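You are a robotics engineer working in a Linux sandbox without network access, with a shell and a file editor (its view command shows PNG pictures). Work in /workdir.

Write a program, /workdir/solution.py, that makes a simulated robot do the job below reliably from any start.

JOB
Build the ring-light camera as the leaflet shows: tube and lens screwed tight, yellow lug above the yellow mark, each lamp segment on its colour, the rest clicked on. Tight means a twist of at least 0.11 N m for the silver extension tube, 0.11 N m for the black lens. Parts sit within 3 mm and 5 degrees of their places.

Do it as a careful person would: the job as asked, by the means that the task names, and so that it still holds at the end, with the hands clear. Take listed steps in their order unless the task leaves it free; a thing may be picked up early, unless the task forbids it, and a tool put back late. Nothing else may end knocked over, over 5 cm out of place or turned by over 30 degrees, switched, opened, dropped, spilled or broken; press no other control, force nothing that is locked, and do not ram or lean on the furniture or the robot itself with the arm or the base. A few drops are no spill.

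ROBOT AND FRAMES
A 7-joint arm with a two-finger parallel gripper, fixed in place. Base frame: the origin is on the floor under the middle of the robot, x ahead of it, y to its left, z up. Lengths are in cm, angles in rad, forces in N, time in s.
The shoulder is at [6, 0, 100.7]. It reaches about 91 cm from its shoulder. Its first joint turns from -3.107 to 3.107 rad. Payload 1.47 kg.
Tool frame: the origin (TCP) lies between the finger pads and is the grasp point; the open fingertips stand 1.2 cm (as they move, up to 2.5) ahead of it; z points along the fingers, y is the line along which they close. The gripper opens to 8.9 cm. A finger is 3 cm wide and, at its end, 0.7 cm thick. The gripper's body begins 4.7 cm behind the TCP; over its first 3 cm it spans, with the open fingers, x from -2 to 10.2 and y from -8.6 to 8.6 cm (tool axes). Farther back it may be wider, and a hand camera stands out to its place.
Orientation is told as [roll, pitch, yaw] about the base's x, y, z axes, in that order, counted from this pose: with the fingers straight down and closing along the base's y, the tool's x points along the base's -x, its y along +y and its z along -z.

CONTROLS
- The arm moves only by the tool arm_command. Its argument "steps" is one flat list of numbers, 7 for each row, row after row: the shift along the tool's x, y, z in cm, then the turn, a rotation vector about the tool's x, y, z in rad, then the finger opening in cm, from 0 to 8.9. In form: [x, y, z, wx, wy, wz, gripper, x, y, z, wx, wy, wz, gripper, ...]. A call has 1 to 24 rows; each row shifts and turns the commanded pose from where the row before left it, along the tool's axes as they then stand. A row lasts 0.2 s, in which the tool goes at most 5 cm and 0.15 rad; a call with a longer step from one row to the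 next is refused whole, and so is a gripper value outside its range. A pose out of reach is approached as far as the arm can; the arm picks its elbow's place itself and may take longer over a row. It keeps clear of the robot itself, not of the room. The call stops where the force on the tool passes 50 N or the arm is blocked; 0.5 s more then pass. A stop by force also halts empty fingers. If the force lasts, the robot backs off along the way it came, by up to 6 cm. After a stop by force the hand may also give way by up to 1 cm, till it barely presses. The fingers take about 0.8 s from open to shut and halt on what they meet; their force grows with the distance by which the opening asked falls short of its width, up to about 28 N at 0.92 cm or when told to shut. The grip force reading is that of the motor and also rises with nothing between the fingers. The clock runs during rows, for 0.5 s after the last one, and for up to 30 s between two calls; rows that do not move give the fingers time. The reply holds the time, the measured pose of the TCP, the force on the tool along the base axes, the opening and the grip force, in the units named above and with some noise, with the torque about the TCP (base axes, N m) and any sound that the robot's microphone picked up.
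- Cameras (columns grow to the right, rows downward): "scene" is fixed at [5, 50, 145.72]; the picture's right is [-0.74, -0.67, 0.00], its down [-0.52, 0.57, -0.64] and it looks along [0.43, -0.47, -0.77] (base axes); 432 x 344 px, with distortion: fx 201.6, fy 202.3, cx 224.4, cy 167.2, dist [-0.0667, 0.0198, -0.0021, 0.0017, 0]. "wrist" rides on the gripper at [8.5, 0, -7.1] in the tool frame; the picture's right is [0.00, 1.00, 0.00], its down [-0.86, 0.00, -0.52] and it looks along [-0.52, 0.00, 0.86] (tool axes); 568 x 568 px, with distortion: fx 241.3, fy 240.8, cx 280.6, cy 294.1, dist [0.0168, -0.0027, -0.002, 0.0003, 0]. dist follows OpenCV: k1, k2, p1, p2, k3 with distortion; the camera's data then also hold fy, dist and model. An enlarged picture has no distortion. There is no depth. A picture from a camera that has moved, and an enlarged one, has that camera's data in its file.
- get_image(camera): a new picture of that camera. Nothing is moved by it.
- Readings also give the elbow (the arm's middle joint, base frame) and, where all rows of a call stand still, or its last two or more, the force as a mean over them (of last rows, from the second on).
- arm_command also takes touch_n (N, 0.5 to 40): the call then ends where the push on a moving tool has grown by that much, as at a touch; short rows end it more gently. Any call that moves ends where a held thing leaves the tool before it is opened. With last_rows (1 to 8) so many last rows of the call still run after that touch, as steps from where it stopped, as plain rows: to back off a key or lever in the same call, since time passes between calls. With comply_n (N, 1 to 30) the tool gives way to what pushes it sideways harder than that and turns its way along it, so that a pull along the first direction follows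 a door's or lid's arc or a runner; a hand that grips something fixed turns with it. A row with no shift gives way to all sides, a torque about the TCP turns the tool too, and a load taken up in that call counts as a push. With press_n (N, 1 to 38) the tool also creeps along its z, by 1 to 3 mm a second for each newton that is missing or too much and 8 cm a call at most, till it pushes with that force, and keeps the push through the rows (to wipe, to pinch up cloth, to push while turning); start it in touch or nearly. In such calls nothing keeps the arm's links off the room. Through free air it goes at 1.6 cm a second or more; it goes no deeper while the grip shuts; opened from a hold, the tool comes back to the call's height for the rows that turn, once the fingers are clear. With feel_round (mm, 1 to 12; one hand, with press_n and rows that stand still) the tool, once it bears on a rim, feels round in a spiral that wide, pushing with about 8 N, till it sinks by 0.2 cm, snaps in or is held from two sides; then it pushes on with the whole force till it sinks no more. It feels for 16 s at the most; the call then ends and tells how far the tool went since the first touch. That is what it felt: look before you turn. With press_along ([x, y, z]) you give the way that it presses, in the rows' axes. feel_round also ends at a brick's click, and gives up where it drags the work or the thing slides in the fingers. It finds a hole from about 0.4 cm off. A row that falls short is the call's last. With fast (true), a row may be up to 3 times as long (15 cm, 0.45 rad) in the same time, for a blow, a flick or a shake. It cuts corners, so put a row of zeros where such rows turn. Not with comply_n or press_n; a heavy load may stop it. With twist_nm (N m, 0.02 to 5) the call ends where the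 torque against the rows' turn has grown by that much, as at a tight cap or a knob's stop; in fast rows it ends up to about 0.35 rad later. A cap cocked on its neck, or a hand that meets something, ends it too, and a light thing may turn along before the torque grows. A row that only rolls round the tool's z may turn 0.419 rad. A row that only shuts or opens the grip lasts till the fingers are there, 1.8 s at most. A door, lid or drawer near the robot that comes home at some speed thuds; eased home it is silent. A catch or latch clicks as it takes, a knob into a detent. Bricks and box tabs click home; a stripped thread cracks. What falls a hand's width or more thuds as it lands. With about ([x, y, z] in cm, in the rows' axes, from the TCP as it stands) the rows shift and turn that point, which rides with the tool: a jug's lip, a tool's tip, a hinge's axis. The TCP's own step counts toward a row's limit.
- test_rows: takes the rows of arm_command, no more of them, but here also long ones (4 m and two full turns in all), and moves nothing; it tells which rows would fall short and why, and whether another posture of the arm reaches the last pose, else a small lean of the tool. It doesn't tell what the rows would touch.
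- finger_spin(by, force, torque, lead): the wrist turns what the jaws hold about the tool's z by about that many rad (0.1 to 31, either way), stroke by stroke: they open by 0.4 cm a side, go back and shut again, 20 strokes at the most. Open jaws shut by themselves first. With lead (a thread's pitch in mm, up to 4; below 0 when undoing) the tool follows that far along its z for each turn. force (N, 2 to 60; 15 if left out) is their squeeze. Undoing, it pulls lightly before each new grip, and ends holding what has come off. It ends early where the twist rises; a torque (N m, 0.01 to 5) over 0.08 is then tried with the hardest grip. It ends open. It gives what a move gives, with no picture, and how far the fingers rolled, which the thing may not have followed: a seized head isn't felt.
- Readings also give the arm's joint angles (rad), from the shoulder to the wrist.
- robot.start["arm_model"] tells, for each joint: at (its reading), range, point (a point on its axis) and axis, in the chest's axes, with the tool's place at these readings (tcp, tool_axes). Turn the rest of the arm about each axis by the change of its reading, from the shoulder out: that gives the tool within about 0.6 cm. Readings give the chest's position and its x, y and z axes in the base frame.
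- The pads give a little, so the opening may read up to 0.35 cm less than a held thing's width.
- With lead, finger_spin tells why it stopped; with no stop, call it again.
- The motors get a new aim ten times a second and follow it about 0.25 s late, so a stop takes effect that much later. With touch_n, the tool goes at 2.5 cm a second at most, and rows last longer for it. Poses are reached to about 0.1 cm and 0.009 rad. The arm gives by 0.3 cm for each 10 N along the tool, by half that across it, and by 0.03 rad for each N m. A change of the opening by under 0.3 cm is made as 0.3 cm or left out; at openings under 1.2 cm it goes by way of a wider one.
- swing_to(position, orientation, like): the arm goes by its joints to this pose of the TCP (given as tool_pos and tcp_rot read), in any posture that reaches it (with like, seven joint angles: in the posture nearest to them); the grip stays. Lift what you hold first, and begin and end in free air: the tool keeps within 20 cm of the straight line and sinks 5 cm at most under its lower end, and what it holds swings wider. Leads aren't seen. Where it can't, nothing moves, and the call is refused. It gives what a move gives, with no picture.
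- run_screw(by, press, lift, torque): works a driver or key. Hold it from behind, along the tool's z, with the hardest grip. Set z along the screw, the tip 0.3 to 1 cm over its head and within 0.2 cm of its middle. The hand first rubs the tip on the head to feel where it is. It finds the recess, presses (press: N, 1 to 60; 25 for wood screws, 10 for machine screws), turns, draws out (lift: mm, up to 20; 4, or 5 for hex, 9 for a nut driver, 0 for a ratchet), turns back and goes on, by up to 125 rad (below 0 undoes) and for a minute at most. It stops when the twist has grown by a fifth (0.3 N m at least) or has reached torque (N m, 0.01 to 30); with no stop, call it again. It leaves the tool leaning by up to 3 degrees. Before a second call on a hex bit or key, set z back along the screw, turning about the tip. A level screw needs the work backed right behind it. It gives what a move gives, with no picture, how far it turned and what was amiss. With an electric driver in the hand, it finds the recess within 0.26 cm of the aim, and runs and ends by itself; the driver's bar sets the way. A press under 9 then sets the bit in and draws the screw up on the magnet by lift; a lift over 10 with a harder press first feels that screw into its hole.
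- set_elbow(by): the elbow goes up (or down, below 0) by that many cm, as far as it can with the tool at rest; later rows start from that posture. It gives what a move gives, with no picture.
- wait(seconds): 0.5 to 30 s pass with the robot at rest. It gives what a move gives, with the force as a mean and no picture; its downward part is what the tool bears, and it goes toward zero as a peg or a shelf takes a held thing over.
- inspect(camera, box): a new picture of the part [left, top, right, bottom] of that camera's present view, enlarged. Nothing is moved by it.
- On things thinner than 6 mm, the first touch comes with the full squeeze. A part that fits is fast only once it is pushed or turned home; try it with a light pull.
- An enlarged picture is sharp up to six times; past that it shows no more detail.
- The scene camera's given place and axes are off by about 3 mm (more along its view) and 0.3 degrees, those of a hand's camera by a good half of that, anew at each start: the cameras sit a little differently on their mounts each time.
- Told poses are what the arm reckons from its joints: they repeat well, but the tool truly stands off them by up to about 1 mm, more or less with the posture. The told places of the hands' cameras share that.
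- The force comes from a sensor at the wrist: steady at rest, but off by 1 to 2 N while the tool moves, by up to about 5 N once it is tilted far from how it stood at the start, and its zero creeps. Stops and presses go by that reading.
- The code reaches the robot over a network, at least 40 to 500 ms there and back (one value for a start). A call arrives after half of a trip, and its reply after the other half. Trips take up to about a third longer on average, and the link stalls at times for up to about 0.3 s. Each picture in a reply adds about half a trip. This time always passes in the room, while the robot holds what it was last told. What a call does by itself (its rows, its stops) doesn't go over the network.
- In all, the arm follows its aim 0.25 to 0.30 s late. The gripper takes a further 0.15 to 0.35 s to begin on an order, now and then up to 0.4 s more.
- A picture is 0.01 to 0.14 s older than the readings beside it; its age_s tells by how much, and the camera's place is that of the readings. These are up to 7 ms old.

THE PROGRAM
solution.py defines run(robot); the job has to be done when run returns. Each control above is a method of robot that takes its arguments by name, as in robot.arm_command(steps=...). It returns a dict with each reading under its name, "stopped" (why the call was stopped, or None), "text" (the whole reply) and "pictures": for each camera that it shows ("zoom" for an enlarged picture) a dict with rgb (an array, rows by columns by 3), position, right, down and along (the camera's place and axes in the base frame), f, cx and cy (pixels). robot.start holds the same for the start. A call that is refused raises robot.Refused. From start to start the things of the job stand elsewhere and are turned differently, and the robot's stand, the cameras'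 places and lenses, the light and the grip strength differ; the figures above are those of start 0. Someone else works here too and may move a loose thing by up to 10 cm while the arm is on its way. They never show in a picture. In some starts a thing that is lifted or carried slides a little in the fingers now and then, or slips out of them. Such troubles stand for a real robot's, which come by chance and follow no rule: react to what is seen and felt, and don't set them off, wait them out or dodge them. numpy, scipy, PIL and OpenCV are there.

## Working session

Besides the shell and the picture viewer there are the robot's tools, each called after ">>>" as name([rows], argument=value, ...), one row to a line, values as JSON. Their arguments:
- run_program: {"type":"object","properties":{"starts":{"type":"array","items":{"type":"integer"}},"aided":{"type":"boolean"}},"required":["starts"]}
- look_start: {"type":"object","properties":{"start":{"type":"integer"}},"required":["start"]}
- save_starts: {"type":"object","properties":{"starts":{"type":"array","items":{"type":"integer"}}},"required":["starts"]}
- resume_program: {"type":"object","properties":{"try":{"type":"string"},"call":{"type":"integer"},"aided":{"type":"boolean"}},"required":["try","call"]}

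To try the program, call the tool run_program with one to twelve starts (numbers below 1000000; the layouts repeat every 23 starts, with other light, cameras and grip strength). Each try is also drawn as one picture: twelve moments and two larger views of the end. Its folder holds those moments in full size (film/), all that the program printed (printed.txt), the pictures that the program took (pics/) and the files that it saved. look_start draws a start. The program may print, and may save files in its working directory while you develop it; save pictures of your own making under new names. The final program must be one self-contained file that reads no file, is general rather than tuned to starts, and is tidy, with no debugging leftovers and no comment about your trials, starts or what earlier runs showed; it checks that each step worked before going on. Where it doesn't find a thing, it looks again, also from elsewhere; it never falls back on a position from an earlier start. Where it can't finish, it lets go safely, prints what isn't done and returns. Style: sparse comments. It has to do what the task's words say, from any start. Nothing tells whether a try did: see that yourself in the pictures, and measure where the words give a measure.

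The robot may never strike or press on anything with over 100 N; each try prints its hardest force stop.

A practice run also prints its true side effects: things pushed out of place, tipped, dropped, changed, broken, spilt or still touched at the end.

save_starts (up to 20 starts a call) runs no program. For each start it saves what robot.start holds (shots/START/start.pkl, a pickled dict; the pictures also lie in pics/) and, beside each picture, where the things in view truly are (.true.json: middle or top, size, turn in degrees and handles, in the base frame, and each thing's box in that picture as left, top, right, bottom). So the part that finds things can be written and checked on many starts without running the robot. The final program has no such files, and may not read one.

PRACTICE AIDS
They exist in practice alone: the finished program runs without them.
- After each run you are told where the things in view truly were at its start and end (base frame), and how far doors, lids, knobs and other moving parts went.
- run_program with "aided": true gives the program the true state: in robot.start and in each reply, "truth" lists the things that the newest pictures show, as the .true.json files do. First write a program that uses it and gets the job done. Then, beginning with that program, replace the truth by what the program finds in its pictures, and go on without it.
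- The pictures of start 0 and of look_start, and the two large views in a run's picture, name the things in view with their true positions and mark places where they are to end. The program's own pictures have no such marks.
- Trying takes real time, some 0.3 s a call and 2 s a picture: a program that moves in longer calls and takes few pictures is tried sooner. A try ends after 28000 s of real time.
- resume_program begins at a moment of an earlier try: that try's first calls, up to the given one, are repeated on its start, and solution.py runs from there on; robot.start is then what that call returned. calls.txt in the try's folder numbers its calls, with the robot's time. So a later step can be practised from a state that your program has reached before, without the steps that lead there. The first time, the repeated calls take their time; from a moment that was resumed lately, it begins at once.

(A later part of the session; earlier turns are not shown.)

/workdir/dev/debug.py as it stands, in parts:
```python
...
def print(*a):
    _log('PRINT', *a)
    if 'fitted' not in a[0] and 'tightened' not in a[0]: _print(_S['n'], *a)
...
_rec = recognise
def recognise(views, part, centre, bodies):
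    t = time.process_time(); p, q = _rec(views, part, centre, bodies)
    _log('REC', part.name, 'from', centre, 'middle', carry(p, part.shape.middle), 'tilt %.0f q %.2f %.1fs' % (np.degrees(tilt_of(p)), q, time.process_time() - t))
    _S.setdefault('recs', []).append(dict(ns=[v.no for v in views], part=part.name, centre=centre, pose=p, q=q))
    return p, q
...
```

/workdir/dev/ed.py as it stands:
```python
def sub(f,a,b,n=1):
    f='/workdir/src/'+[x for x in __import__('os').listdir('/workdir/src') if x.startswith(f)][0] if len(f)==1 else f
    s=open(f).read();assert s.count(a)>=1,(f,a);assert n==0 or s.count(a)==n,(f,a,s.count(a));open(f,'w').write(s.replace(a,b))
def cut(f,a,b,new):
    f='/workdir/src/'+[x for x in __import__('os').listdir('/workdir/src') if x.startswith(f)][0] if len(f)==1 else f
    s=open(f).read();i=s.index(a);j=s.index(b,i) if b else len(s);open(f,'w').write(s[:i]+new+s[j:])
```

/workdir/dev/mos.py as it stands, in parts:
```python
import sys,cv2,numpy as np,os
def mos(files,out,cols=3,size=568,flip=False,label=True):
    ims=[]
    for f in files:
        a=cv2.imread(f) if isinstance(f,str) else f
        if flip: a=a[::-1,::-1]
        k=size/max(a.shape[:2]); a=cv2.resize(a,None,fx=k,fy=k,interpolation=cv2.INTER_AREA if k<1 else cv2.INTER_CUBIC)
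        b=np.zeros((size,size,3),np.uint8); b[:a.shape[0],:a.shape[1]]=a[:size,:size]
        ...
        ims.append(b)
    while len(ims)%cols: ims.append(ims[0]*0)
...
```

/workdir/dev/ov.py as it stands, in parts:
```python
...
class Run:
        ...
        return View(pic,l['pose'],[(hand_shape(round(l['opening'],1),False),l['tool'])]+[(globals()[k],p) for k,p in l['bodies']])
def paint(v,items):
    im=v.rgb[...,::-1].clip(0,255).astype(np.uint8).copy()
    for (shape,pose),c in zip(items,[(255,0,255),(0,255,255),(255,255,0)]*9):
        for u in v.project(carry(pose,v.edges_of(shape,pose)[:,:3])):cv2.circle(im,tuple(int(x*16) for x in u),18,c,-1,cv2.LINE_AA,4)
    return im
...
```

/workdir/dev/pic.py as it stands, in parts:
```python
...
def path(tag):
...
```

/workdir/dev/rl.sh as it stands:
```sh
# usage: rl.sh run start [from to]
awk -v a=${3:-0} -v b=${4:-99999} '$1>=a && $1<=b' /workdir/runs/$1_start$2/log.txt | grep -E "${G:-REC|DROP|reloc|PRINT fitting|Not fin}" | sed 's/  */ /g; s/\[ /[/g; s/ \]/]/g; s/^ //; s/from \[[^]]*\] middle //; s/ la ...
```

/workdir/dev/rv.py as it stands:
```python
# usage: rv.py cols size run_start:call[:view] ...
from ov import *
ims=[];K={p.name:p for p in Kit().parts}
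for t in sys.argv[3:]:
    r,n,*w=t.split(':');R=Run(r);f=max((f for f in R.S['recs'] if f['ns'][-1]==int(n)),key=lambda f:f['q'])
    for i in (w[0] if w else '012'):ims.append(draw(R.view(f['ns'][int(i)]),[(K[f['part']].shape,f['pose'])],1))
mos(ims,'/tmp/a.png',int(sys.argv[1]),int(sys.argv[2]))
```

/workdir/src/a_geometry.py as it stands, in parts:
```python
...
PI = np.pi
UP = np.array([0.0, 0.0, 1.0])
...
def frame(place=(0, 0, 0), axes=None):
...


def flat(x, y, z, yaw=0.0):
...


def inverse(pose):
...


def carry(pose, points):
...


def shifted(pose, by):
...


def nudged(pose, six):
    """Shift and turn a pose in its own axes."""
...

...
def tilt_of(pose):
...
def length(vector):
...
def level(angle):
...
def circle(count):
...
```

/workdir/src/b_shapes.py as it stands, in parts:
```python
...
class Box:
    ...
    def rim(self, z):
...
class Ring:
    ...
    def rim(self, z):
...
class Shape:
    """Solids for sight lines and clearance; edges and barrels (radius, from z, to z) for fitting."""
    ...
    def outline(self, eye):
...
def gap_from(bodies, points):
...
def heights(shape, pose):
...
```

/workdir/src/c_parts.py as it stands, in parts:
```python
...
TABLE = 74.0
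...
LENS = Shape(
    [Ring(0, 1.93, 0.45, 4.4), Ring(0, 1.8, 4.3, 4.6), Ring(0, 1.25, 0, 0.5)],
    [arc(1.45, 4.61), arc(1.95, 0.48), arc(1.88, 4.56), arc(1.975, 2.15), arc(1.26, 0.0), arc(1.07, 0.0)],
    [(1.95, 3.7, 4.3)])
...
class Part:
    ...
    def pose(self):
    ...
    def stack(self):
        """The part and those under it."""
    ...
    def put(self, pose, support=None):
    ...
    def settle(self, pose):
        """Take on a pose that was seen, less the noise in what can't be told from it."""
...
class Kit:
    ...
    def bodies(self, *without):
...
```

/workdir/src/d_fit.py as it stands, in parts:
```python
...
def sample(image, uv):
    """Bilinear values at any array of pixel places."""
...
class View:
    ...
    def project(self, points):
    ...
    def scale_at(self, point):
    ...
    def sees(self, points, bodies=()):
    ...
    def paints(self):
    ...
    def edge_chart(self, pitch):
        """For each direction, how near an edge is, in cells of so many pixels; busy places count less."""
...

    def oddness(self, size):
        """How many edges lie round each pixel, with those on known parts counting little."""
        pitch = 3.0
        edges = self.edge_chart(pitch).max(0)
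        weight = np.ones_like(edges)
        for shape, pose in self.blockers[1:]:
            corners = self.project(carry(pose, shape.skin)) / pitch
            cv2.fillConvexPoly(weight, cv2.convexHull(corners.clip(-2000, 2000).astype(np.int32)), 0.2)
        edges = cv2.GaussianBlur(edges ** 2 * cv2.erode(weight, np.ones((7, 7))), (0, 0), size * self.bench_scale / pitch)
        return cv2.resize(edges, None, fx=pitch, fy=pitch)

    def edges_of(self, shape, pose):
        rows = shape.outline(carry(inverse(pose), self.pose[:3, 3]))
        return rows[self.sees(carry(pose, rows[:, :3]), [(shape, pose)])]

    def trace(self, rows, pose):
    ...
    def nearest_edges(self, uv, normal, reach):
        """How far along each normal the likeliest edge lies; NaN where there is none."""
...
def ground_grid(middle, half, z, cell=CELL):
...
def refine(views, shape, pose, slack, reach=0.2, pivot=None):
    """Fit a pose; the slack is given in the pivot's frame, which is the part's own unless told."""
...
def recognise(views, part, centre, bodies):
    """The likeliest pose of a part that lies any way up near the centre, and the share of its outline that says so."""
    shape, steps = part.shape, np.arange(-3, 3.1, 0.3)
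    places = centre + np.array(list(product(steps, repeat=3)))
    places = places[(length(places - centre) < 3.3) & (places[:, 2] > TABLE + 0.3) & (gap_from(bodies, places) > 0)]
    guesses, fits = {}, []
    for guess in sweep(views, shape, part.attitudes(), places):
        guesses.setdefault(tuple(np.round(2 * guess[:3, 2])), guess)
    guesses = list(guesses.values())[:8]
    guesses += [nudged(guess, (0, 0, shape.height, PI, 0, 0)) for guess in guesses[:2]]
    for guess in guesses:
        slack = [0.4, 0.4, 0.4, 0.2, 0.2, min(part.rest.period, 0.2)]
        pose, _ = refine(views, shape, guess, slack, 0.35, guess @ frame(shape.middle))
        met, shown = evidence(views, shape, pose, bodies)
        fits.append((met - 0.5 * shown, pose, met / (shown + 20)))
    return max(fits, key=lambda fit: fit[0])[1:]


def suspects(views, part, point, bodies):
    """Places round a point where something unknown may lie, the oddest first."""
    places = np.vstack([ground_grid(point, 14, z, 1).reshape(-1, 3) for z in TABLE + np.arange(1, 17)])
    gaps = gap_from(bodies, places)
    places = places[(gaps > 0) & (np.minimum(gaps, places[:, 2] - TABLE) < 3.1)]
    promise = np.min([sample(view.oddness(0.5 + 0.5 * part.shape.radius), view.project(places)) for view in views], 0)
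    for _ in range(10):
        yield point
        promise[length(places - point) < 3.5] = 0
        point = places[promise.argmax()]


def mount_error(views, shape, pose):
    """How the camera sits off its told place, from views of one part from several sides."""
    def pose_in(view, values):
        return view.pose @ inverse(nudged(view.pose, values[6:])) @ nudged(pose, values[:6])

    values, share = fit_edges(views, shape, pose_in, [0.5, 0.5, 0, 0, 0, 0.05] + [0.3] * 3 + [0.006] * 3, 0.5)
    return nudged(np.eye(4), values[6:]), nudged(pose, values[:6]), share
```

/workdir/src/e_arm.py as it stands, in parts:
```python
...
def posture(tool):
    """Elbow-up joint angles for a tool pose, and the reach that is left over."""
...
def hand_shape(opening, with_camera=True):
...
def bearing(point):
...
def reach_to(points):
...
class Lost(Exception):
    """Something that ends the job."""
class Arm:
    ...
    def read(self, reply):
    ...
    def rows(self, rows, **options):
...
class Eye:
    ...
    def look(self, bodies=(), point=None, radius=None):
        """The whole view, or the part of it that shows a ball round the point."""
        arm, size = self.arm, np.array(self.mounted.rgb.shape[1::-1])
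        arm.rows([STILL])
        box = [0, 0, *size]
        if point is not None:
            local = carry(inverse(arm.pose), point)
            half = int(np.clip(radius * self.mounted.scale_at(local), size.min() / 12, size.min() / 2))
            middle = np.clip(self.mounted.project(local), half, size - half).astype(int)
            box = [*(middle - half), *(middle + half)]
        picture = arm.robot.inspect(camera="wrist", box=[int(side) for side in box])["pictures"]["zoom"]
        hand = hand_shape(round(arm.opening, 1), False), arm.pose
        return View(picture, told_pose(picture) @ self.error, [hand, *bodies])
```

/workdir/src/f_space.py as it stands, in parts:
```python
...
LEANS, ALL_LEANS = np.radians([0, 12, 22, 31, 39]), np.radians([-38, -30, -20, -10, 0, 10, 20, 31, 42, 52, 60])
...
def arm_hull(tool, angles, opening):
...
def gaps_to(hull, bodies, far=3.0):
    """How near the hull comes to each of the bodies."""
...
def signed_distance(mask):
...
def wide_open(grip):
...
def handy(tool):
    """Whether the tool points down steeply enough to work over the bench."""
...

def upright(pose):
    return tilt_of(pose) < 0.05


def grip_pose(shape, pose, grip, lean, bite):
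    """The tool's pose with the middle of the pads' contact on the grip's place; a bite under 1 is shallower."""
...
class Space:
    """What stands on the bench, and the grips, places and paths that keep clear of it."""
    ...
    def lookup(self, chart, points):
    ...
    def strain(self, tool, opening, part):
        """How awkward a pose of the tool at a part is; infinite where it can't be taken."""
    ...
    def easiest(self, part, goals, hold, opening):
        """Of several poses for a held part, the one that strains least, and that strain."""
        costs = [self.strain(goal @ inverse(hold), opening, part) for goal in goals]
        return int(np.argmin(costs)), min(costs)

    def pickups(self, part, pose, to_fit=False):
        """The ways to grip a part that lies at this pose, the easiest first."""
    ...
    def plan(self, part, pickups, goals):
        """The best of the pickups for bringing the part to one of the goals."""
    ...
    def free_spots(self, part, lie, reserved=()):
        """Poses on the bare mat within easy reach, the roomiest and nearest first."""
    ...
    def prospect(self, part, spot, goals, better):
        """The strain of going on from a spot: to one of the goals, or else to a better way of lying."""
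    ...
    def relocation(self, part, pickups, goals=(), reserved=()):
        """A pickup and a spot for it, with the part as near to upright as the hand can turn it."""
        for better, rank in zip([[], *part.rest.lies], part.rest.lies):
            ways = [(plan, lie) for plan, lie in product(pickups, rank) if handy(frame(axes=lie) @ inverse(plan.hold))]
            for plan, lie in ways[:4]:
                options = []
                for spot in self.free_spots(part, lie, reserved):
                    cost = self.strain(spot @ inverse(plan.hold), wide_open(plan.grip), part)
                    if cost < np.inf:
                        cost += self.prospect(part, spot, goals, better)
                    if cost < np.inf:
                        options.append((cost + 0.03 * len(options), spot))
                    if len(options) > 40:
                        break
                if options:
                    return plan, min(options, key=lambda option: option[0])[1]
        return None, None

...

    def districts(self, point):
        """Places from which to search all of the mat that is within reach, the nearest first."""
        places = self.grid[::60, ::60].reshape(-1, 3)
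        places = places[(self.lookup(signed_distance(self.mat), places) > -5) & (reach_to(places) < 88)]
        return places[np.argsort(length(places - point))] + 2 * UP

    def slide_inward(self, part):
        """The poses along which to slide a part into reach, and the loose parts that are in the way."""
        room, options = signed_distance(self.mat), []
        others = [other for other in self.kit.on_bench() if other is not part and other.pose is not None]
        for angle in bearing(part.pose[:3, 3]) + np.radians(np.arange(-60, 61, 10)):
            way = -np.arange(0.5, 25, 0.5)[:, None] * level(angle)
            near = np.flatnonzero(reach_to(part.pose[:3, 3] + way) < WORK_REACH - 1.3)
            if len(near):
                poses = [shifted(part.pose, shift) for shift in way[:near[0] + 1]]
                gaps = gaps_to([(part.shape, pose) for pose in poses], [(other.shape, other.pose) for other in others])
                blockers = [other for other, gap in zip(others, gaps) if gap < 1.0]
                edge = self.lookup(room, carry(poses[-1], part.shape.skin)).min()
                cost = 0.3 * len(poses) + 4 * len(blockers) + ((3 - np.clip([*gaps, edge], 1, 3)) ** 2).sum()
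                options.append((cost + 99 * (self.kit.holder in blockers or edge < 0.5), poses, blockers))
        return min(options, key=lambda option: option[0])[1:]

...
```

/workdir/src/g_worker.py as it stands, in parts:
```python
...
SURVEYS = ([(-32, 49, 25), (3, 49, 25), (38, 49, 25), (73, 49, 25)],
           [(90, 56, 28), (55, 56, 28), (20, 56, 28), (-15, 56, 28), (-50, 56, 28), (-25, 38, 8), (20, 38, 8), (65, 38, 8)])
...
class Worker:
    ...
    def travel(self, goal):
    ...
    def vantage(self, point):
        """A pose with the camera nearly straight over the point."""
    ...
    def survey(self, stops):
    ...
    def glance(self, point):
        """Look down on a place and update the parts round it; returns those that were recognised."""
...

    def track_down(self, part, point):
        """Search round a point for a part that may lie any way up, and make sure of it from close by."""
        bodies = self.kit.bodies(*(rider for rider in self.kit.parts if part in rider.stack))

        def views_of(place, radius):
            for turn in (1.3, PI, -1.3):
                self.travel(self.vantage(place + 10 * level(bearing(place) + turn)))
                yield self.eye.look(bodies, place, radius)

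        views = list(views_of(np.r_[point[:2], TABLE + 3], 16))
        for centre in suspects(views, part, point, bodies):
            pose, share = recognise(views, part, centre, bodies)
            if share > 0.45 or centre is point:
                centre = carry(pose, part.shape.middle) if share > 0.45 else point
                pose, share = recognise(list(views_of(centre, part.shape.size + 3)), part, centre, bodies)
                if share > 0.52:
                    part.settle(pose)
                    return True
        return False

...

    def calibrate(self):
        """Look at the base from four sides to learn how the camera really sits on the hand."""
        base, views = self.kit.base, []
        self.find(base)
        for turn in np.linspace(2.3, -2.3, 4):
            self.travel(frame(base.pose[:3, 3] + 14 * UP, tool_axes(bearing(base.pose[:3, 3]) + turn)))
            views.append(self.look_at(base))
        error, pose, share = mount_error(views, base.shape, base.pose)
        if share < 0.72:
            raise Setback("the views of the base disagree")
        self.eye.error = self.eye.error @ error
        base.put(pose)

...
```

```bash
cd /workdir && sh dev/rl.sh 040 48; echo; sh dev/rl.sh 040 46 | head -60; grep STATE runs/040_start48/log.txt; cat dev/common.py; cat dev/t4.py | head -60
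```

```text
45 DROP camera f 0.89 [54.92 37.83 79.04]
47 camera: it slipped out of the fingers
58 REC camera [53.58 39.28 77.86] tilt 0 q 0.89 7.7s
67 REC camera [53.57 39.26 77.83] tilt 0 q 0.88 7.4s
119 DROP tube f 1.08 [56.48 35.71 82.51]
121 tube: it slipped out of the fingers
132 REC tube [57.03 35.76 81.34] tilt 1 q 0.82 4.7s
142 REC tube [57.04 35.75 81.29] tilt 0 q 0.81 5.0s
223 RELOC lean 22 -> 22, tilt 0 -> 0 at [43.5 41.5] cost 1.5
235 lens: it slipped out of the fingers
246 REC lens [39.96 39.96 76.05] tilt 91 q 0.73 6.9s
255 REC lens [39.94 39.92 75.93] tilt 90 q 0.54 6.7s
255 RELOC lean -30 -> 60, tilt 90 -> 0 at [36. 38.5] cost 3.1
395 RELOC lean 12 -> 12, tilt 0 -> 0 at [43.5 41.5] cost 1.6
428 DROP filter f 0.89 [57.23 35.58 88.08]
430 filter: it slipped out of the fingers
441 REC filter [58.31 36.68 79.66] tilt 92 q 0.70 6.4s
450 REC filter [58.59 36.4 79.69] tilt 92 q 0.40 6.1s
450 REC filter [50.03 39.5 75.65] tilt 151 q 0.79 7.5s
460 REC filter [50.03 39.48 75.6] tilt 151 q 0.84 7.0s
460 RELOC None
460 filter: there is no way to move the filter
472 REC filter [50.03 39.49 75.6] tilt 150 q 0.83 6.8s
481 REC filter [49.99 39.48 75.67] tilt 152 q 0.83 6.6s
481 RELOC None
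481 filter: there is no way to move the filter
493 REC filter [50.04 39.49 75.56] tilt 150 q 0.82 7.3s
503 REC filter [50.02 39.47 75.6] tilt 151 q 0.83 6.6s
503 RELOC None
503 filter: there is no way to move the filter
514 REC filter [50.03 39.48 75.6] tilt 150 q 0.84 6.2s
524 REC filter [50.01 39.47 75.63] tilt 151 q 0.84 6.8s
524 RELOC None
524 filter: there is no way to move the filter
535 REC filter [50.03 39.5 75.59] tilt 150 q 0.82 6.1s
545 REC filter [50.02 39.46 75.62] tilt 151 q 0.84 6.1s
545 RELOC None
545 filter: there is no way to move the filter
557 REC filter [50.04 39.49 75.62] tilt 150 q 0.83 5.7s
566 REC filter [50.03 39.48 75.6] tilt 152 q 0.84 6.5s
566 RELOC None
566 filter: there is no way to move the filter
577 REC filter [50.03 39.49 75.59] tilt 150 q 0.83 5.8s
587 REC filter [50.02 39.48 75.63] tilt 152 q 0.84 6.5s
587 RELOC None
587 filter: there is no way to move the filter
587 PRINT Not finished: fitting the filter failed again and again.

45 DROP camera f 0.39 [42.69 29.2 81.54]
47 camera: it slipped out of the fingers
58 REC camera [45.23 26.94 76.77] tilt 140 q 0.29 9.2s
67 REC camera [43.9 31.73 77.77] tilt 158 q 0.16 7.3s
67 REC camera [27.1 16.89 74.4] tilt 162 q 0.00 7.3s
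67 REC camera [49.52 30.31 76.73] tilt 129 q 0.89 7.1s
77 REC camera [49.49 30.29 76.7] tilt 129 q 0.91 8.3s
77 RELOC lean 10 -> -29, tilt 129 -> 90 at [27. 35.5] cost 18.2
107 REC camera [25.85 37.47 76.09] tilt 89 q 0.80 7.7s
116 REC camera [25.83 37.44 76.08] tilt 90 q 0.88 8.1s
116 RELOC lean -30 -> 60, tilt 90 -> 0 at [27. 38.5] cost 1.8
444 DROP first pillar f 1.09 [63.4 15.49 80.34]
446 first pillar: it slipped out of the fingers
457 REC first pillar [61.41 14.42 81.02] tilt 152 q 0.32 8.9s
466 REC first pillar [61.68 14.5 80.2] tilt 21 q 0.22 7.6s
466 REC first pillar [63.86 13.5 75.64] tilt 85 q 0.28 8.2s
466 REC first pillar [61.98 14.14 80.04] tilt 24 q 0.32 6.2s
466 REC first pillar [75.63 7.01 75.7] tilt 154 q 0.00 6.2s
466 REC first pillar [59.82 17.14 75.71] tilt 90 q 0.22 5.3s
466 REC first pillar [63.6 20.49 76.13] tilt 70 q 0.38 5.4s
466 REC first pillar [69.93 1.72 74.62] tilt 88 q 0.23 9.1s
466 REC first pillar [59.75 16.99 78.26] tilt 104 q 0.34 7.5s
466 REC first pillar [47.98 10.75 75.51] tilt 14 q 0.00 7.8s
466 REC first pillar [53.46 21.17 77.61] tilt 109 q 0.35 5.3s
475 REC first pillar [59.67 9.99 76.15] tilt 15 q 0.00 6.2s
484 REC first pillar [60.78 9.82 75.54] tilt 15 q 0.00 7.0s
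484 REC first pillar [49.07 -6.16 78.6] tilt 18 q 0.00 8.2s
484 REC first pillar [44.44 -3.09 74.46] tilt 90 q 0.36 7.2s
484 REC first pillar [64.73 -3.17 75.12] tilt 164 q 0.00 8.6s
484 REC first pillar [44.75 -3.38 74.48] tilt 90 q 0.34 7.5s
484 REC first pillar [64.59 -3.24 75.44] tilt 173 q 0.00 7.4s
484 REC first pillar [47.05 9.73 76.87] tilt 174 q 0.00 6.1s
484 REC first pillar [64.49 14.16 75.69] tilt 81 q 0.19 5.6s
484 REC first pillar [63.88 12.85 76.21] tilt 103 q 0.23 5.9s
484 REC first pillar [49.23 17.49 76.49] tilt 67 q 0.29 7.1s
493 REC first pillar [60.39 25.03 75.62] tilt 99 q 0.25 6.4s
502 REC first pillar [56.67 25.65 75.65] tilt 101 q 0.23 6.7s
502 REC first pillar [73.95 17.41 76.87] tilt 28 q 0.00 6.3s
502 REC first pillar [63.3 22.89 75.96] tilt 89 q 0.33 7.3s
502 REC first pillar [63.37 20.96 75.86] tilt 84 q 0.30 6.7s
502 REC first pillar [48.45 11.14 76.84] tilt 165 q 0.00 7.9s
502 REC first pillar [64.4 14.19 75.38] tilt 100 q 0.31 5.9s
502 REC first pillar [47.53 10.78 75.34] tilt 44 q 0.00 7.5s
502 REC first pillar [48.24 34.09 77.96] tilt 17 q 0.00 7.5s
502 REC first pillar [55.82 26.31 75.44] tilt 94 q 0.26 7.1s
502 REC first pillar [47.67 24.05 74.87] tilt 89 q 0.20 6.3s
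502 PRINT Not finished: dev limit.
  30   66.7 STATE camera
  49   99.3 STATE camera
 105  188.8 STATE extension tube
 123  218.0 STATE extension tube
 219  365.7 STATE lens
 237  399.1 STATE lens
 392  660.1 STATE filter
 432  731.2 STATE filter
 462  814.2 STATE filter
 483  875.5 STATE filter
 505  938.3 STATE filter
 526  998.9 STATE filter
 547 1059.7 STATE filter
 568 1117.2 STATE filter
import glob,sys,pickle,json,os
sys.path.insert(0,'/workdir/dev')
for f in sorted(glob.glob('/workdir/src/*.py')): exec(compile(open(f).read(),f,'exec'))
from mos import mos
np.set_printoptions(precision=3,suppress=True,linewidth=200)
def told(pic):
    A=np.stack([pic['right'],pic['down'],pic['along']],1);u,_,v=np.linalg.svd(A)
    return frame(pic['position'],u@v)
def draw(view,items,k=1.5,gamma=.7):
    im=(255*(view.rgb[:,:,::-1]/255)**gamma).astype(np.uint8)
    im=cv2.resize(im,None,fx=k,fy=k,interpolation=cv2.INTER_CUBIC)
    for shape,pose in items:
        rows=view.edges_of(shape,pose)
        if not len(rows): continue
        uv,n=view.trace(rows,pose); d,_=view.nearest_edges(uv,n,1.5)
        for p,e in zip(uv,d): cv2.circle(im,tuple(int(x) for x in np.round(((p+.5)*k-.5)*8)),9,(0,255,255) if abs(e)<1.5 else (255,0,255),-1,cv2.LINE_AA,3)
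    return im
from ov import *
import time
k=Kit()
for t,n in (('034_62',353),('034_64',661),('034_64',727),('034_66',325),('034_66',506),('034_62',213)):
    R=Run(t);f=R.fits[n];v=R.view(n);S=globals()[f['shape']];t0=time.time()
    p,q=hunt(v,S,f['start'],f['slack'],[2,.2,min(S.height,3.5),0,.3,8*f['slack'][5]],f['pivot'])
    d=inverse(f['pivot'])@p@inverse(f['start'])@f['pivot']
    print(t,n,'was %.2f now %.2f'%(f['q'],q),d[:3,3],np.degrees(rotvec(d[:3,:3])),round(time.time()-t0,1))
R=Run('034_70');vs=[R.view(n) for n in (179,195)]
for v in vs:v.blockers=[b for b in v.blockers if b[0] is not LENS]
B=[(BASE,flat(26.2,32.1,74,np.radians(-148))),(DIFFUSER,flat(34.8,55.3,74))]
for c in suspects(vs,k.lens,np.array([17.3,42.2,76.3]),B):
    t0=time.time();p,q=recognise(vs,k.lens,c,B);print(c,carry(p,LENS.middle),np.degrees(tilt_of(p)),q,time.time()-t0)
    if q>.5:break
print({p.name:len(p.attitudes()) for p in k.parts})
```

```bash
cd /workdir/dev && cat >> ov.py <<'E'
E
python - <<'E'
s=open('ov.py').read()
s=s.replace("def paint(v,items):","""    def state(s,n):
        st=s.S['states'][n];k=Kit();sp=Space(k);by={p.name:p for p in k.parts}
        for p,(sup,place,astray) in zip(k.parts,st['parts']):p.support,p.place,p.astray=by.get(sup),place,astray
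        un=lambda x:np.unpackbits(x)[:sp.mat.size].reshape(sp.mat.shape)>0
        sp.mat,sp.clutter=un(st['mat']),signed_distance(un(st['clutter']));return k,sp
def paint(v,items):""")
open('ov.py','w').write(s)
E
cat > t9.py <<'E'
from ov import *
import time
R=Run('040_48');k,sp=R.state(462)
f=[r for r in R.S['recs'] if r['ns'][-1]==460][-1]
k.filter.settle(f['pose']);p=k.filter
print(p.pose,k.base.pose, heights(p.shape,p.pose).min())
pk=sp.pickups(p,p.pose);print(len(pk))
for pl in pk[:12]:
    t=p.pose@inverse(pl.hold);print('%.1f'%pl.cost,np.degrees(pl.grip.heading),t[2,:3],[[int(handy(frame(axes=l)@inverse(pl.hold))) for l in r] for r in p.rest.lies])
for g in p.rest.grips:
  for lean in ALL_LEANS[::2]:
    t=grip_pose(p.shape,p.pose,g,lean,1)
    if handy(t):
        ang,spare=posture(t);h=arm_hull(t,ang,wide_open(g));gaps=gaps_to(h,k.bodies(p))
        print('%4.0f %4.0f'%(np.degrees(g.heading),np.degrees(lean)),'side %.2f'%t[2,1],ang[4:].round(2),'%.1f'%spare,'gap %.2f'%gaps.min(),gaps.argmin(),'%.2f'%(heights(*h[0]).min()-TABLE))
E
python t9.py; python rv.py 3 500 040_48:460
```

```text
[[-0.532  0.793  0.297 49.853]
 [ 0.693  0.609 -0.387 39.708]
 [-0.487  0.    -0.873 76.121]
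 [ 0.     0.     0.     1.   ]] [[ 0.787 -0.617  0.    57.019]
 [ 0.617  0.787 -0.    35.74 ]
 [-0.     0.     1.    74.   ]
 [ 0.     0.     0.     1.   ]] 73.95299534317337
16
4.1 29.999999999999996 [ 0.    -0.244 -0.97 ] [[0], [0, 0, 0, 0, 0, 0, 1, 0, 1, 0, 0, 0], [1]]
4.9 29.999999999999996 [ 0.168 -0.244 -0.955] [[0], [0, 0, 0, 0, 0, 0, 1, 0, 1, 0, 0, 0], [1]]
5.5 29.999999999999996 [-0.168 -0.244 -0.955] [[0], [0, 0, 0, 0, 0, 0, 1, 1, 1, 0, 0, 0], [1]]
7.2 149.99999999999997 [-0.    -0.244 -0.97 ] [[0], [0, 0, 0, 0, 0, 0, 0, 0, 0, 0, 0, 0], [1]]
7.3 180.0 [-0.174 -0.    -0.985] [[0], [0, 0, 0, 0, 0, 0, 0, 0, 0, 0, 0, 0], [1]]
8.5 180.0 [-0.342 -0.    -0.94 ] [[0], [0, 0, 0, 0, 0, 0, 0, 0, 0, 0, 0, 0], [1]]
17.0 29.999999999999996 [ 0.    -0.244 -0.97 ] [[0], [0, 0, 0, 0, 0, 0, 1, 0, 1, 0, 0, 0], [1]]
17.3 29.999999999999996 [-0.168 -0.244 -0.955] [[0], [0, 0, 0, 0, 0, 0, 1, 1, 1, 0, 0, 0], [1]]
18.0 29.999999999999996 [ 0.168 -0.244 -0.955] [[0], [0, 0, 0, 0, 0, 0, 1, 0, 1, 0, 0, 0], [1]]
20.2 210.0 [ 0.168  0.244 -0.955] [[0], [0, 0, 0, 0, 0, 0, 0, 0, 0, 0, 0, 0], [1]]
20.3 149.99999999999997 [-0.    -0.244 -0.97 ] [[0], [0, 0, 0, 0, 0, 0, 0, 0, 0, 0, 0, 0], [1]]
20.3 149.99999999999997 [-0.168 -0.244 -0.955] [[0], [0, 0, 0, 0, 0, 0, 0, 0, 0, 0, 0, 0], [1]]
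   0  -38 side 0.00 [0.78 1.05 0.94] 11.5 gap -3.31 8 1.16
   0  -20 side 0.00 [0.47 0.85 1.21] 13.0 gap -1.89 8 1.21
   0    0 side 0.00 [0.   0.78 1.65] 13.3 gap -0.28 0 1.24
   0   20 side 0.00 [-0.43  0.93  2.04] 11.8 gap -1.46 11 1.21
   0   42 side 0.00 [-0.74  1.23  2.29] 8.7 gap -2.78 11 1.14
   0   60 side 0.00 [-0.92  1.51  2.38] 5.8 gap -3.45 12 1.08
  30  -38 side -0.24 [1.47 0.49 0.66] 20.4 gap -0.77 8 0.27
  30  -20 side -0.24 [0.81 0.24 1.43] 21.3 gap -0.09 8 0.31
  30    0 side -0.24 [-0.31  0.45  2.4 ] 18.4 gap 0.41 0 0.32
  30   20 side -0.24 [-0.55  0.9   2.66] 12.7 gap -0.94 11 0.31
  30   42 side -0.24 [-0.65  1.43  2.72] 5.5 gap -4.13 11 0.25
  30   60 side -0.24 [-0.79  1.97  2.55] -0.3 gap -4.11 12 0.19
  60  -38 side -0.42 [ 3.13  0.13 -0.63] 18.4 gap 1.39 8 -0.37
  60  -20 side -0.42 [-1.89  0.19 -3.03] 23.6 gap 1.39 8 -0.34
  60    0 side -0.42 [-0.73  0.62 -2.96] 16.8 gap 0.80 11 -0.34
  60   20 side -0.42 [-0.55  1.16 -3.08] 8.9 gap -2.98 11 -0.34
  60   42 side -0.42 [-0.54  1.95  3.01] -0.5 gap -3.36 11 -0.38
  60   60 side -0.42 [-0.57  2.21  3.02] -8.1 gap -1.64 11 -0.44
  90  -38 side -0.49 [-1.75  0.53 -1.57] 20.7 gap 1.32 9 -0.61
  90  -20 side -0.49 [-1.03  0.65 -2.16] 17.4 gap 0.35 11 -0.58
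  90    0 side -0.49 [-0.58  1.04 -2.54] 10.4 gap -2.99 11 -0.58
  90   20 side -0.49 [-0.37  1.62 -2.73] 1.9 gap -3.12 11 -0.58
  90   42 side -0.49 [-0.27  2.15 -2.79] -7.3 gap -1.04 11 -0.61
  90   60 side -0.49 [-0.16  2.38 -2.74] -13.9 gap -0.42 9 -0.67
 120  -38 side -0.42 [-1.11  0.88 -1.57] 15.3 gap -1.19 11 -0.37
 120  -20 side -0.42 [-0.67  1.   -1.95] 11.3 gap -2.26 11 -0.34
 120    0 side -0.42 [-0.31  1.32 -2.23] 5.4 gap -2.05 11 -0.34
 120   20 side -0.42 [-0.08  1.91 -2.36] -1.2 gap 0.65 11 -0.34
 120   42 side -0.42 [ 0.15  2.15 -2.34] -7.9 gap -0.49 8 -0.38
 120   60 side -0.42 [ 0.35  2.32 -2.27] -12.3 gap -0.79 8 -0.44
 150  -38 side -0.24 [-0.81  1.08 -1.31] 11.1 gap -1.93 11 0.27
 150  -20 side -0.24 [-0.46  1.06 -1.6 ] 9.7 gap -1.78 11 0.31
 150    0 side -0.24 [-0.09  1.19 -1.88] 7.1 gap 0.15 8 0.32
 150   20 side -0.24 [ 0.2   1.46 -2.06] 3.5 gap -2.41 8 0.31
 150   42 side -0.24 [ 0.5   1.91 -2.05] -0.4 gap -3.86 8 0.25
 150   60 side -0.24 [ 0.73  2.04 -2.06] -3.2 gap -2.73 8 0.19
 180  -38 side -0.00 [-0.69  1.17 -0.89] 9.4 gap -2.46 11 1.16
 180  -20 side -0.00 [-0.43  0.93 -1.1 ] 11.8 gap 0.39 0 1.21
 180    0 side -0.00 [ 0.    0.78 -1.5 ] 13.3 gap -0.55 8 1.24
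 180   20 side -0.00 [ 0.47  0.85 -1.93] 13.0 gap -2.54 8 1.21
 180   42 side -0.00 [ 0.83  1.11 -2.25] 11.0 gap -3.46 8 1.14
 180   60 side -0.00 [ 1.02  1.37 -2.39] 8.7 gap -2.04 8 1.08
 210  -38 side 0.24 [-0.63  1.33 -0.42] 6.9 gap -2.81 11 0.27
 210  -20 side 0.24 [-0.55  0.9  -0.48] 12.7 gap -1.15 11 0.31
 210    0 side 0.24 [-0.31  0.45 -0.74] 18.4 gap -0.56 11 0.32
 210   20 side 0.24 [ 0.81  0.24 -1.71] 21.3 gap -0.09 8 0.31
 210   42 side 0.24 [ 1.53  0.57 -2.58] 20.3 gap -0.79 8 0.25
 210   60 side 0.24 [ 1.66  0.94 -2.83] 19.5 gap -0.86 3 0.19
 240  -38 side 0.42 [-0.52  1.74 -0.05] 1.2 gap -4.77 11 -0.37
 240  -20 side 0.42 [-0.55  1.16  0.06] 8.9 gap -1.16 11 -0.34
 240    0 side 0.42 [-0.73  0.62  0.18] 16.8 gap -1.30 11 -0.34
 240   20 side 0.42 [-1.89  0.19  0.11] 23.6 gap -0.40 11 -0.34
 240   42 side 0.42 [2.97 0.23 2.68] 19.9 gap 1.40 3 -0.38
 240   60 side 0.42 [2.66 0.73 2.85] 24.7 gap 1.16 0 -0.44
 270  -38 side 0.49 [-0.29  2.09  0.35] -5.7 gap -2.04 11 -0.61
 270  -20 side 0.49 [-0.37  1.62  0.41] 1.9 gap -3.59 11 -0.58
 270    0 side 0.49 [-0.58  1.04  0.6 ] 10.4 gap -1.38 11 -0.58
 270   20 side 0.49 [-1.03  0.65  0.98] 17.4 gap 0.31 11 -0.58
 270   42 side 0.49 [-1.91  0.54  1.73] 21.2 gap 0.37 11 -0.61
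 270   60 side 0.49 [-2.49  0.78  2.3 ] 24.2 gap 1.64 0 -0.67
 300  -38 side 0.42 [0.1  2.11 0.79] -6.8 gap -0.68 8 -0.37
 300  -20 side 0.42 [-0.08  1.91  0.78] -1.2 gap -0.77 11 -0.34
 300    0 side 0.42 [-0.31  1.32  0.91] 5.4 gap -2.26 11 -0.34
 300   20 side 0.42 [-0.67  1.    1.19] 11.3 gap -1.99 11 -0.34
 300   42 side 0.42 [-1.22  0.87  1.67] 16.0 gap -0.20 11 -0.38
 300   60 side 0.42 [-1.65  0.98  2.07] 18.6 gap 0.52 9 -0.44
 330  -38 side 0.24 [0.44 1.8  1.06] 0.3 gap -3.24 8 0.27
 330  -20 side 0.24 [0.2  1.46 1.08] 3.5 gap -1.20 8 0.31
 330    0 side 0.24 [-0.09  1.19  1.26] 7.1 gap -0.63 8 0.32
 330   20 side 0.24 [-0.46  1.06  1.54] 9.7 gap -1.93 11 0.31
 330   42 side 0.24 [-0.88  1.1   1.89] 11.3 gap -1.93 11 0.25
 330   60 side 0.24 [-1.17  1.24  2.14] 11.7 gap -0.84 11 0.19
```

View /tmp/a.png

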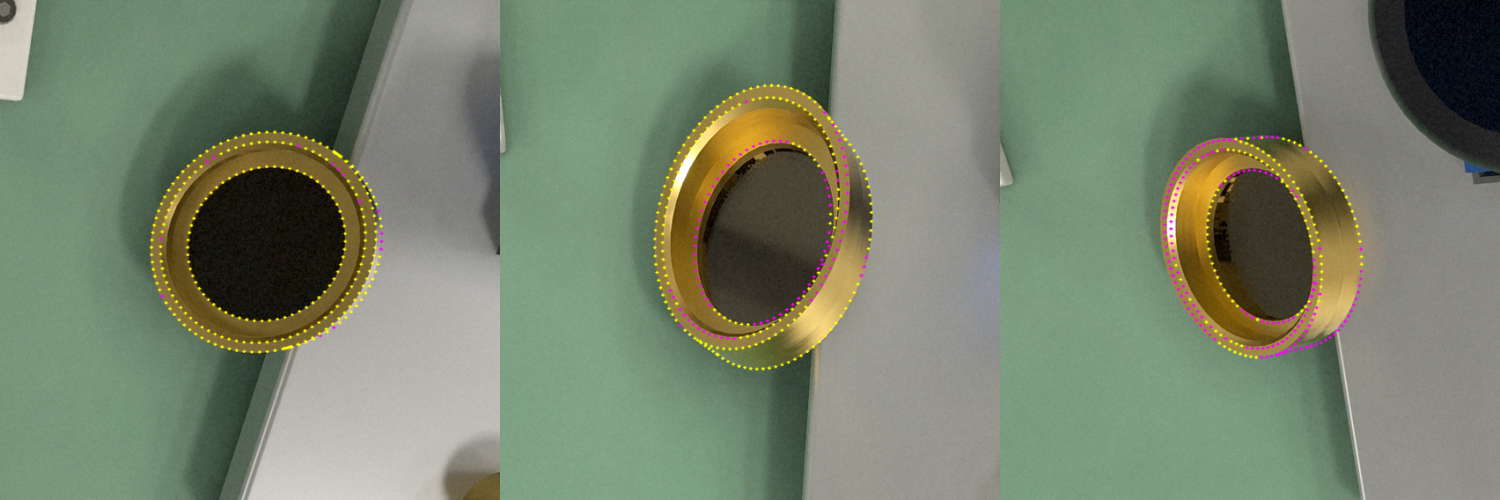

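```bash
cd /workdir/dev && python - <<'E'
from ed import *
cut('d','    def oddness(self, size):','    def edges_of(','''    def cover(self, bodies, margin):
        mask = np.zeros(self.rgb.shape[:2], np.uint8)
        for shape, pose in bodies:
            for solid in shape.solids:
                rims = np.vstack(solid.rim(solid.low[2]) + solid.rim(solid.high[2]))[:, :3]
                corners = self.project(carry(pose, rims)).clip(-9999, 9999).astype(np.int32)
                cv2.fillConvexPoly(mask, cv2.convexHull(corners), 1)
        return cv2.dilate(mask, np.ones((int(2 * margin * self.bench_scale) | 1,) * 2)) > 0

    def oddness(self, size, on_mat):
        """How much there is round each pixel that hides the mat or, elsewhere, that has edges of its own."""
        uv = np.stack(np.meshgrid(*map(np.arange, self.rgb.shape[1::-1])), -1)
        rays = np.dstack([(uv - self.middle) / self.f, np.ones(uv.shape[:2])]) @ self.pose[:3, :3].T
        ground = self.pose[:3, 3] + rays * (TABLE - self.pose[2, 3]) / np.minimum(rays[..., 2:], -0.1)
        known = np.zeros(uv.shape[:2], np.uint8)
        for shape, pose in self.blockers[1:]:
            for u, v in self.project(carry(pose, np.vstack([shape.skin, shape.edges[:, :3]]))).clip(-99, 9999):
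                cv2.circle(known, (int(u), int(v)), int(0.5 * self.bench_scale), 1, -1)
        edges = sample(self.edge_chart(2.0).max(0), uv / 2.0) ** 2 * (1 - known) * (np.abs(on_mat(ground)) > 1.5)
        bare = (on_mat(ground) > 1) & ~self.cover(self.blockers, 0.4)
        odd = np.where(bare, 1 - self.paints["mat"], 0.5 * edges) * ~self.cover(self.blockers[:1], 1.5)
        return cv2.GaussianBlur(odd.astype(np.float32), (0, 0), size * self.bench_scale)

''')
cut('d','def suspects(','def mount_error(','')
cut('f','    def districts(self, point):','    def slide_inward(','''    def on_mat(self, points):
        """How far inside the mat's edge the points lie."""
        return self.lookup(signed_distance(self.mat), points)

    def suspects(self, views, part, point, count):
        """Places round a point where something unknown may lie, the oddest first."""
        places = np.vstack([ground_grid(point, 24, z, 1).reshape(-1, 3) for z in TABLE + np.arange(1, 17)])
        gaps = gap_from(views[0].blockers[1:], places)
        places = places[(gaps > 0) & (np.minimum(gaps, places[:, 2] - TABLE) < 2.1) & (self.on_mat(places) > -8)]
        odd = [np.where(view.sees(places), sample(view.oddness(0.5 * part.shape.size, self.on_mat), view.project(places)), 9)
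               for view in views]
        least, second = np.sort(odd, 0)[:2]
        promise = least * (second < 9) / (1 + length(places - point) / 20)
        for _ in range(count):
            best = places[promise.argmax()]
            promise[length(places - best) < 3.5] = 0
            yield best

    def districts(self, point):
        """Places from which to search all of the mat that is within reach, the nearest first."""
        places = self.grid[::80, ::80].reshape(-1, 3)
        places = places[(self.on_mat(places) > -5) & (np.abs(reach_to(places) - 55) < 30)]
        return places[np.argsort(length(places - point))]

''')
sub('f','''def upright(pose):''','''def off_bench(tool, opening):
    """The pose, raised a little where the fingers would meet the bench."""
    return shifted(tool, np.clip(TABLE + 0.1 - heights(hand_shape(opening), tool).min(), 0, 1) * UP)


def upright(pose):''')
sub('f','cost = self.strain(spot @ inverse(plan.hold), wide_open(plan.grip), part)','cost = self.strain(off_bench(spot @ inverse(plan.hold), plan.grip.width), wide_open(plan.grip), part)')
cut('g','    def track_down(self, part, point):','    def calibrate(self):','''    def views_of(self, part, place, radius=None):
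        """Views of a place from three sides, in search of a part."""
        bodies, views = self.kit.bodies(*(rider for rider in self.kit.parts if part in rider.stack)), []
        for turn in (1.3, PI, -1.3):
            self.travel(self.vantage(place + 10 * level(bearing(place) + turn)))
            views.append(self.eye.look(bodies, place, radius))
        return views

    def identify(self, part, centre):
        """Whether the part lies near the centre, any way up; what seems to be it gets a second look."""
        for needed in (0.4, 0.52):
            pose, share = recognise(self.views_of(part, centre, part.shape.size + 3), part, centre)
            if share < needed:
                return False
            centre = carry(pose, part.shape.middle)
        part.settle(pose)
        return True

    def track_down(self, part, point, count):
        suspects = self.space.suspects(self.views_of(part, np.r_[point[:2], TABLE]), part, point, count)
        return any(self.identify(part, centre) for centre in suspects)

    def find(self, part):
        """Look where it was, then round about, then all over the bench."""
        footing = part.stack[-1]
        if not part.astray and (self.kit.base in part.stack[1:] or footing in self.glance(footing.pose[:3, 3])):
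            return
        if self.identify(part, part.middle) or self.track_down(part, part.middle, 7):
            return
        if not part.astray:
            self.survey(SURVEYS[1])
            if footing in self.glance(footing.pose[:3, 3]):
                return
        if not any(self.track_down(part, point, 2) for point in self.space.districts(part.middle)):
            raise Lost(f"the {part.name} is nowhere to be seen")

''')
sub('d','def recognise(views, part, centre, bodies):','def recognise(views, part, centre):')
sub('d','shape, steps = part.shape, np.arange(-3, 3.1, 0.3)','shape, bodies, steps = part.shape, views[0].blockers[1:], np.arange(-3, 3.1, 0.3)')
sub('e','        if point is not None:\n','        if radius:\n')
sub('/workdir/dev/debug.py','centre, bodies','centre',0)
E
python t9.py | head -3; python - <<'E'
import sys;sys.path.insert(0,'/workdir/dev')
from ov import *
import time
R=Run('040_48');k,sp=R.state(462)
f=[r for r in R.S['recs'] if r['ns'][-1]==460][-1]
p=k.filter;p.settle(f['pose'])
for i in range(4):
    t=time.time();plan,spot=sp.relocation(p,sp.pickups(p,p.pose));print(np.degrees(tilt_of(p.pose)),np.degrees(tilt_of(spot)),spot[:3,3],plan.cost,(spot@inverse(plan.hold))[2,:3],time.time()-t);p.put(spot)
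for tag,st,n,nm in (('040_48',432,441,'filter'),('040_46',448,457,'first pillar'),('040_48',237,246,'lens'),('040_48',49,58,'camera'),('040_46',49,58,'camera')):
    R=Run(tag);k,sp=R.state(st);p={p.name:p for p in k.parts}[nm]
    f=[r for r in R.S['recs'] if r['ns'][-1]==n][0];vs=[R.view(i) for i in f['ns']];t=time.time()
    print(nm,[tuple(x.round(0).astype(int).tolist()) for x in sp.suspects(vs,p,p.middle,5)],time.time()-t)
    print([ (t['name'],t.get('middle')) for t in R.S['truth'][n] if nm.split()[-1] in t['name']])
E
python rv.py 3 500 040_48:255
```

```text
[[-0.532  0.793  0.297 49.853]
 [ 0.693  0.609 -0.387 39.708]
 [-0.487  0.    -0.873 76.121]
150.83775827192608 180.0 [36.  38.5 75.2] 4.067702501290026 [-0.435  0.    -0.9  ] 106.26456093788147
180.0 180.0 [36.  38.5 75.2] 0.06432238649127525 [-0. -0. -1.] 150.10847806930542
180.0 180.0 [36.  38.5 75.2] 0.06432238649127525 [ 0. -0. -1.] 128.59860157966614
180.0 180.0 [36.  38.5 75.2] 0.06432238649127525 [ 0. -0. -1.] 114.23895359039307
filter [(50, 41, 75), (49, 38, 77), (53, 40, 77), (46, 40, 75), (52, 37, 79)] 2.343431234359741
[('brass-rimmed filter', None)]
first pillar [(76, 21, 76), (74, 18, 76), (77, 16, 75), (74, 24, 76), (72, 21, 76)] 2.0990467071533203
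[('pillar', None), ('pillar', None)]
lens [(40, 40, 76), (42, 43, 76), (43, 38, 76), (38, 43, 76), (38, 37, 76)] 2.030822515487671
[('black lens', None)]
camera [(54, 39, 77), (57, 41, 76), (51, 37, 77), (56, 36, 78), (53, 42, 75)] 2.283844470977783
[('camera base', None), ('blue camera', None)]
camera [(49, 30, 76), (53, 30, 75), (50, 32, 79), (51, 27, 76), (47, 33, 75)] 2.503446578979492
[('camera base', None), ('blue camera', None)]
```

View /tmp/a.png

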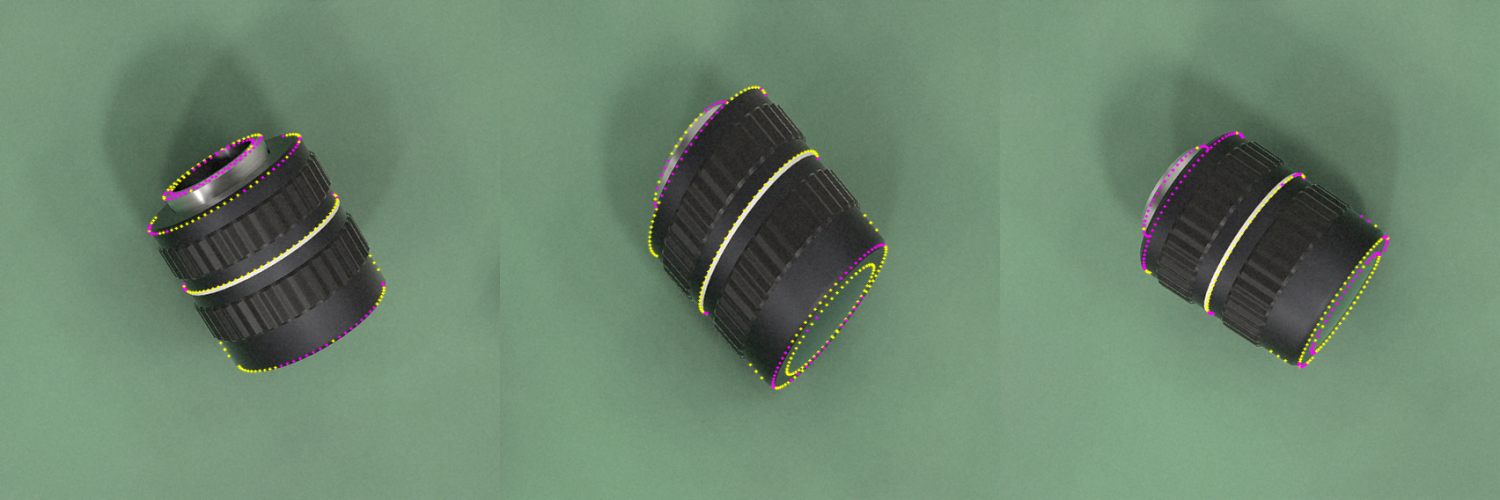

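```bash
cd /workdir/dev && python - <<'E'
from ed import *
sub('f','costs = [self.strain(goal @ inverse(hold), opening, part) for goal in goals]','costs = [self.strain(off_bench(goal @ inverse(hold), opening), opening, part) for goal in goals]')
sub('f','heights(hand_shape(opening), tool).min(), 0, 1)','heights(hand_shape(round(opening, 1)), tool).min(), 0, 1)')
cut('f','                options = []\n                for spot in self.free','        return None, None','''                spots = ((self.easiest(part, [spot], plan.hold, wide_open(plan.grip))[1], spot)
                         for spot in self.free_spots(part, lie, reserved))
                options = [(cost + self.prospect(part, spot, goals, better) + 0.03 * i, spot)
                           for i, (cost, spot) in zip(range(50), (each for each in spots if each[0] < np.inf))]
                cost, spot = min(options, key=lambda option: option[0], default=(np.inf, None))
                if cost < np.inf:
                    return plan, spot
''')
E
cat > t9.py <<'E'
from ov import *
import time
R=Run('040_48');k,sp=R.state(462)
f=[r for r in R.S['recs'] if r['ns'][-1]==460][-1]
k.filter.settle(f['pose'])
seg=k.segments['red'];seg.put(nudged(seg.pose,(0,0,1,PI,0,0)))
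k.tube.put(nudged(flat(36,38,74),(0,0,2.4,PI,0,0)))
for p in (k.filter,seg,k.tube):
  for i in range(4):
    t=time.time();plan,spot=sp.relocation(p,sp.pickups(p,p.pose))
    tool=spot@inverse(plan.hold)
    print(p.name,np.degrees([tilt_of(p.pose),tilt_of(spot)]).round(),spot[:3,3],'%.1f'%plan.cost,plan.grip.width,(p.pose@inverse(plan.hold))[2,:2],tool[2,:2],'low %.2f'%(heights(hand_shape(plan.grip.width),tool).min()-TABLE),'%.0fs'%(time.time()-t));p.put(spot)
    if upright(spot):break
E
python t9.py
cat > t10.py <<'E'
from ov import *
R=Run('040_48');f=[r for r in R.S['recs'] if r['ns'][-1]==255][-1];vs=[R.view(i) for i in f['ns']]
for v in vs:
    p,_=refine([v],LENS,f['pose'],[.03]*3+[.01]*3,.1);out=[]
    for z in np.arange(.5,4.5,.25):
        S=Shape([Ring(0,.1,0,.1)],[],[(1.98,z,z+.2)]);rows=S.outline(carry(inverse(p),v.pose[:3,3]));uv,n=v.trace(rows,p);d,_=v.nearest_edges(uv,n,5)
        o=np.sign(((uv-v.project(carry(p,rows[:,:3]*UP)))*n).sum(1));out.append(1.98+np.nanmean(d*o)/v.scale_at(p[:3,3]))
    print(np.round(out,2))
print(np.arange(.5,4.5,.25)+.1)
E
python t10.py
```

```text
Still running in the background as job /tmp/bash_jobs.1000/90cda544b349 (pid 6222).
```

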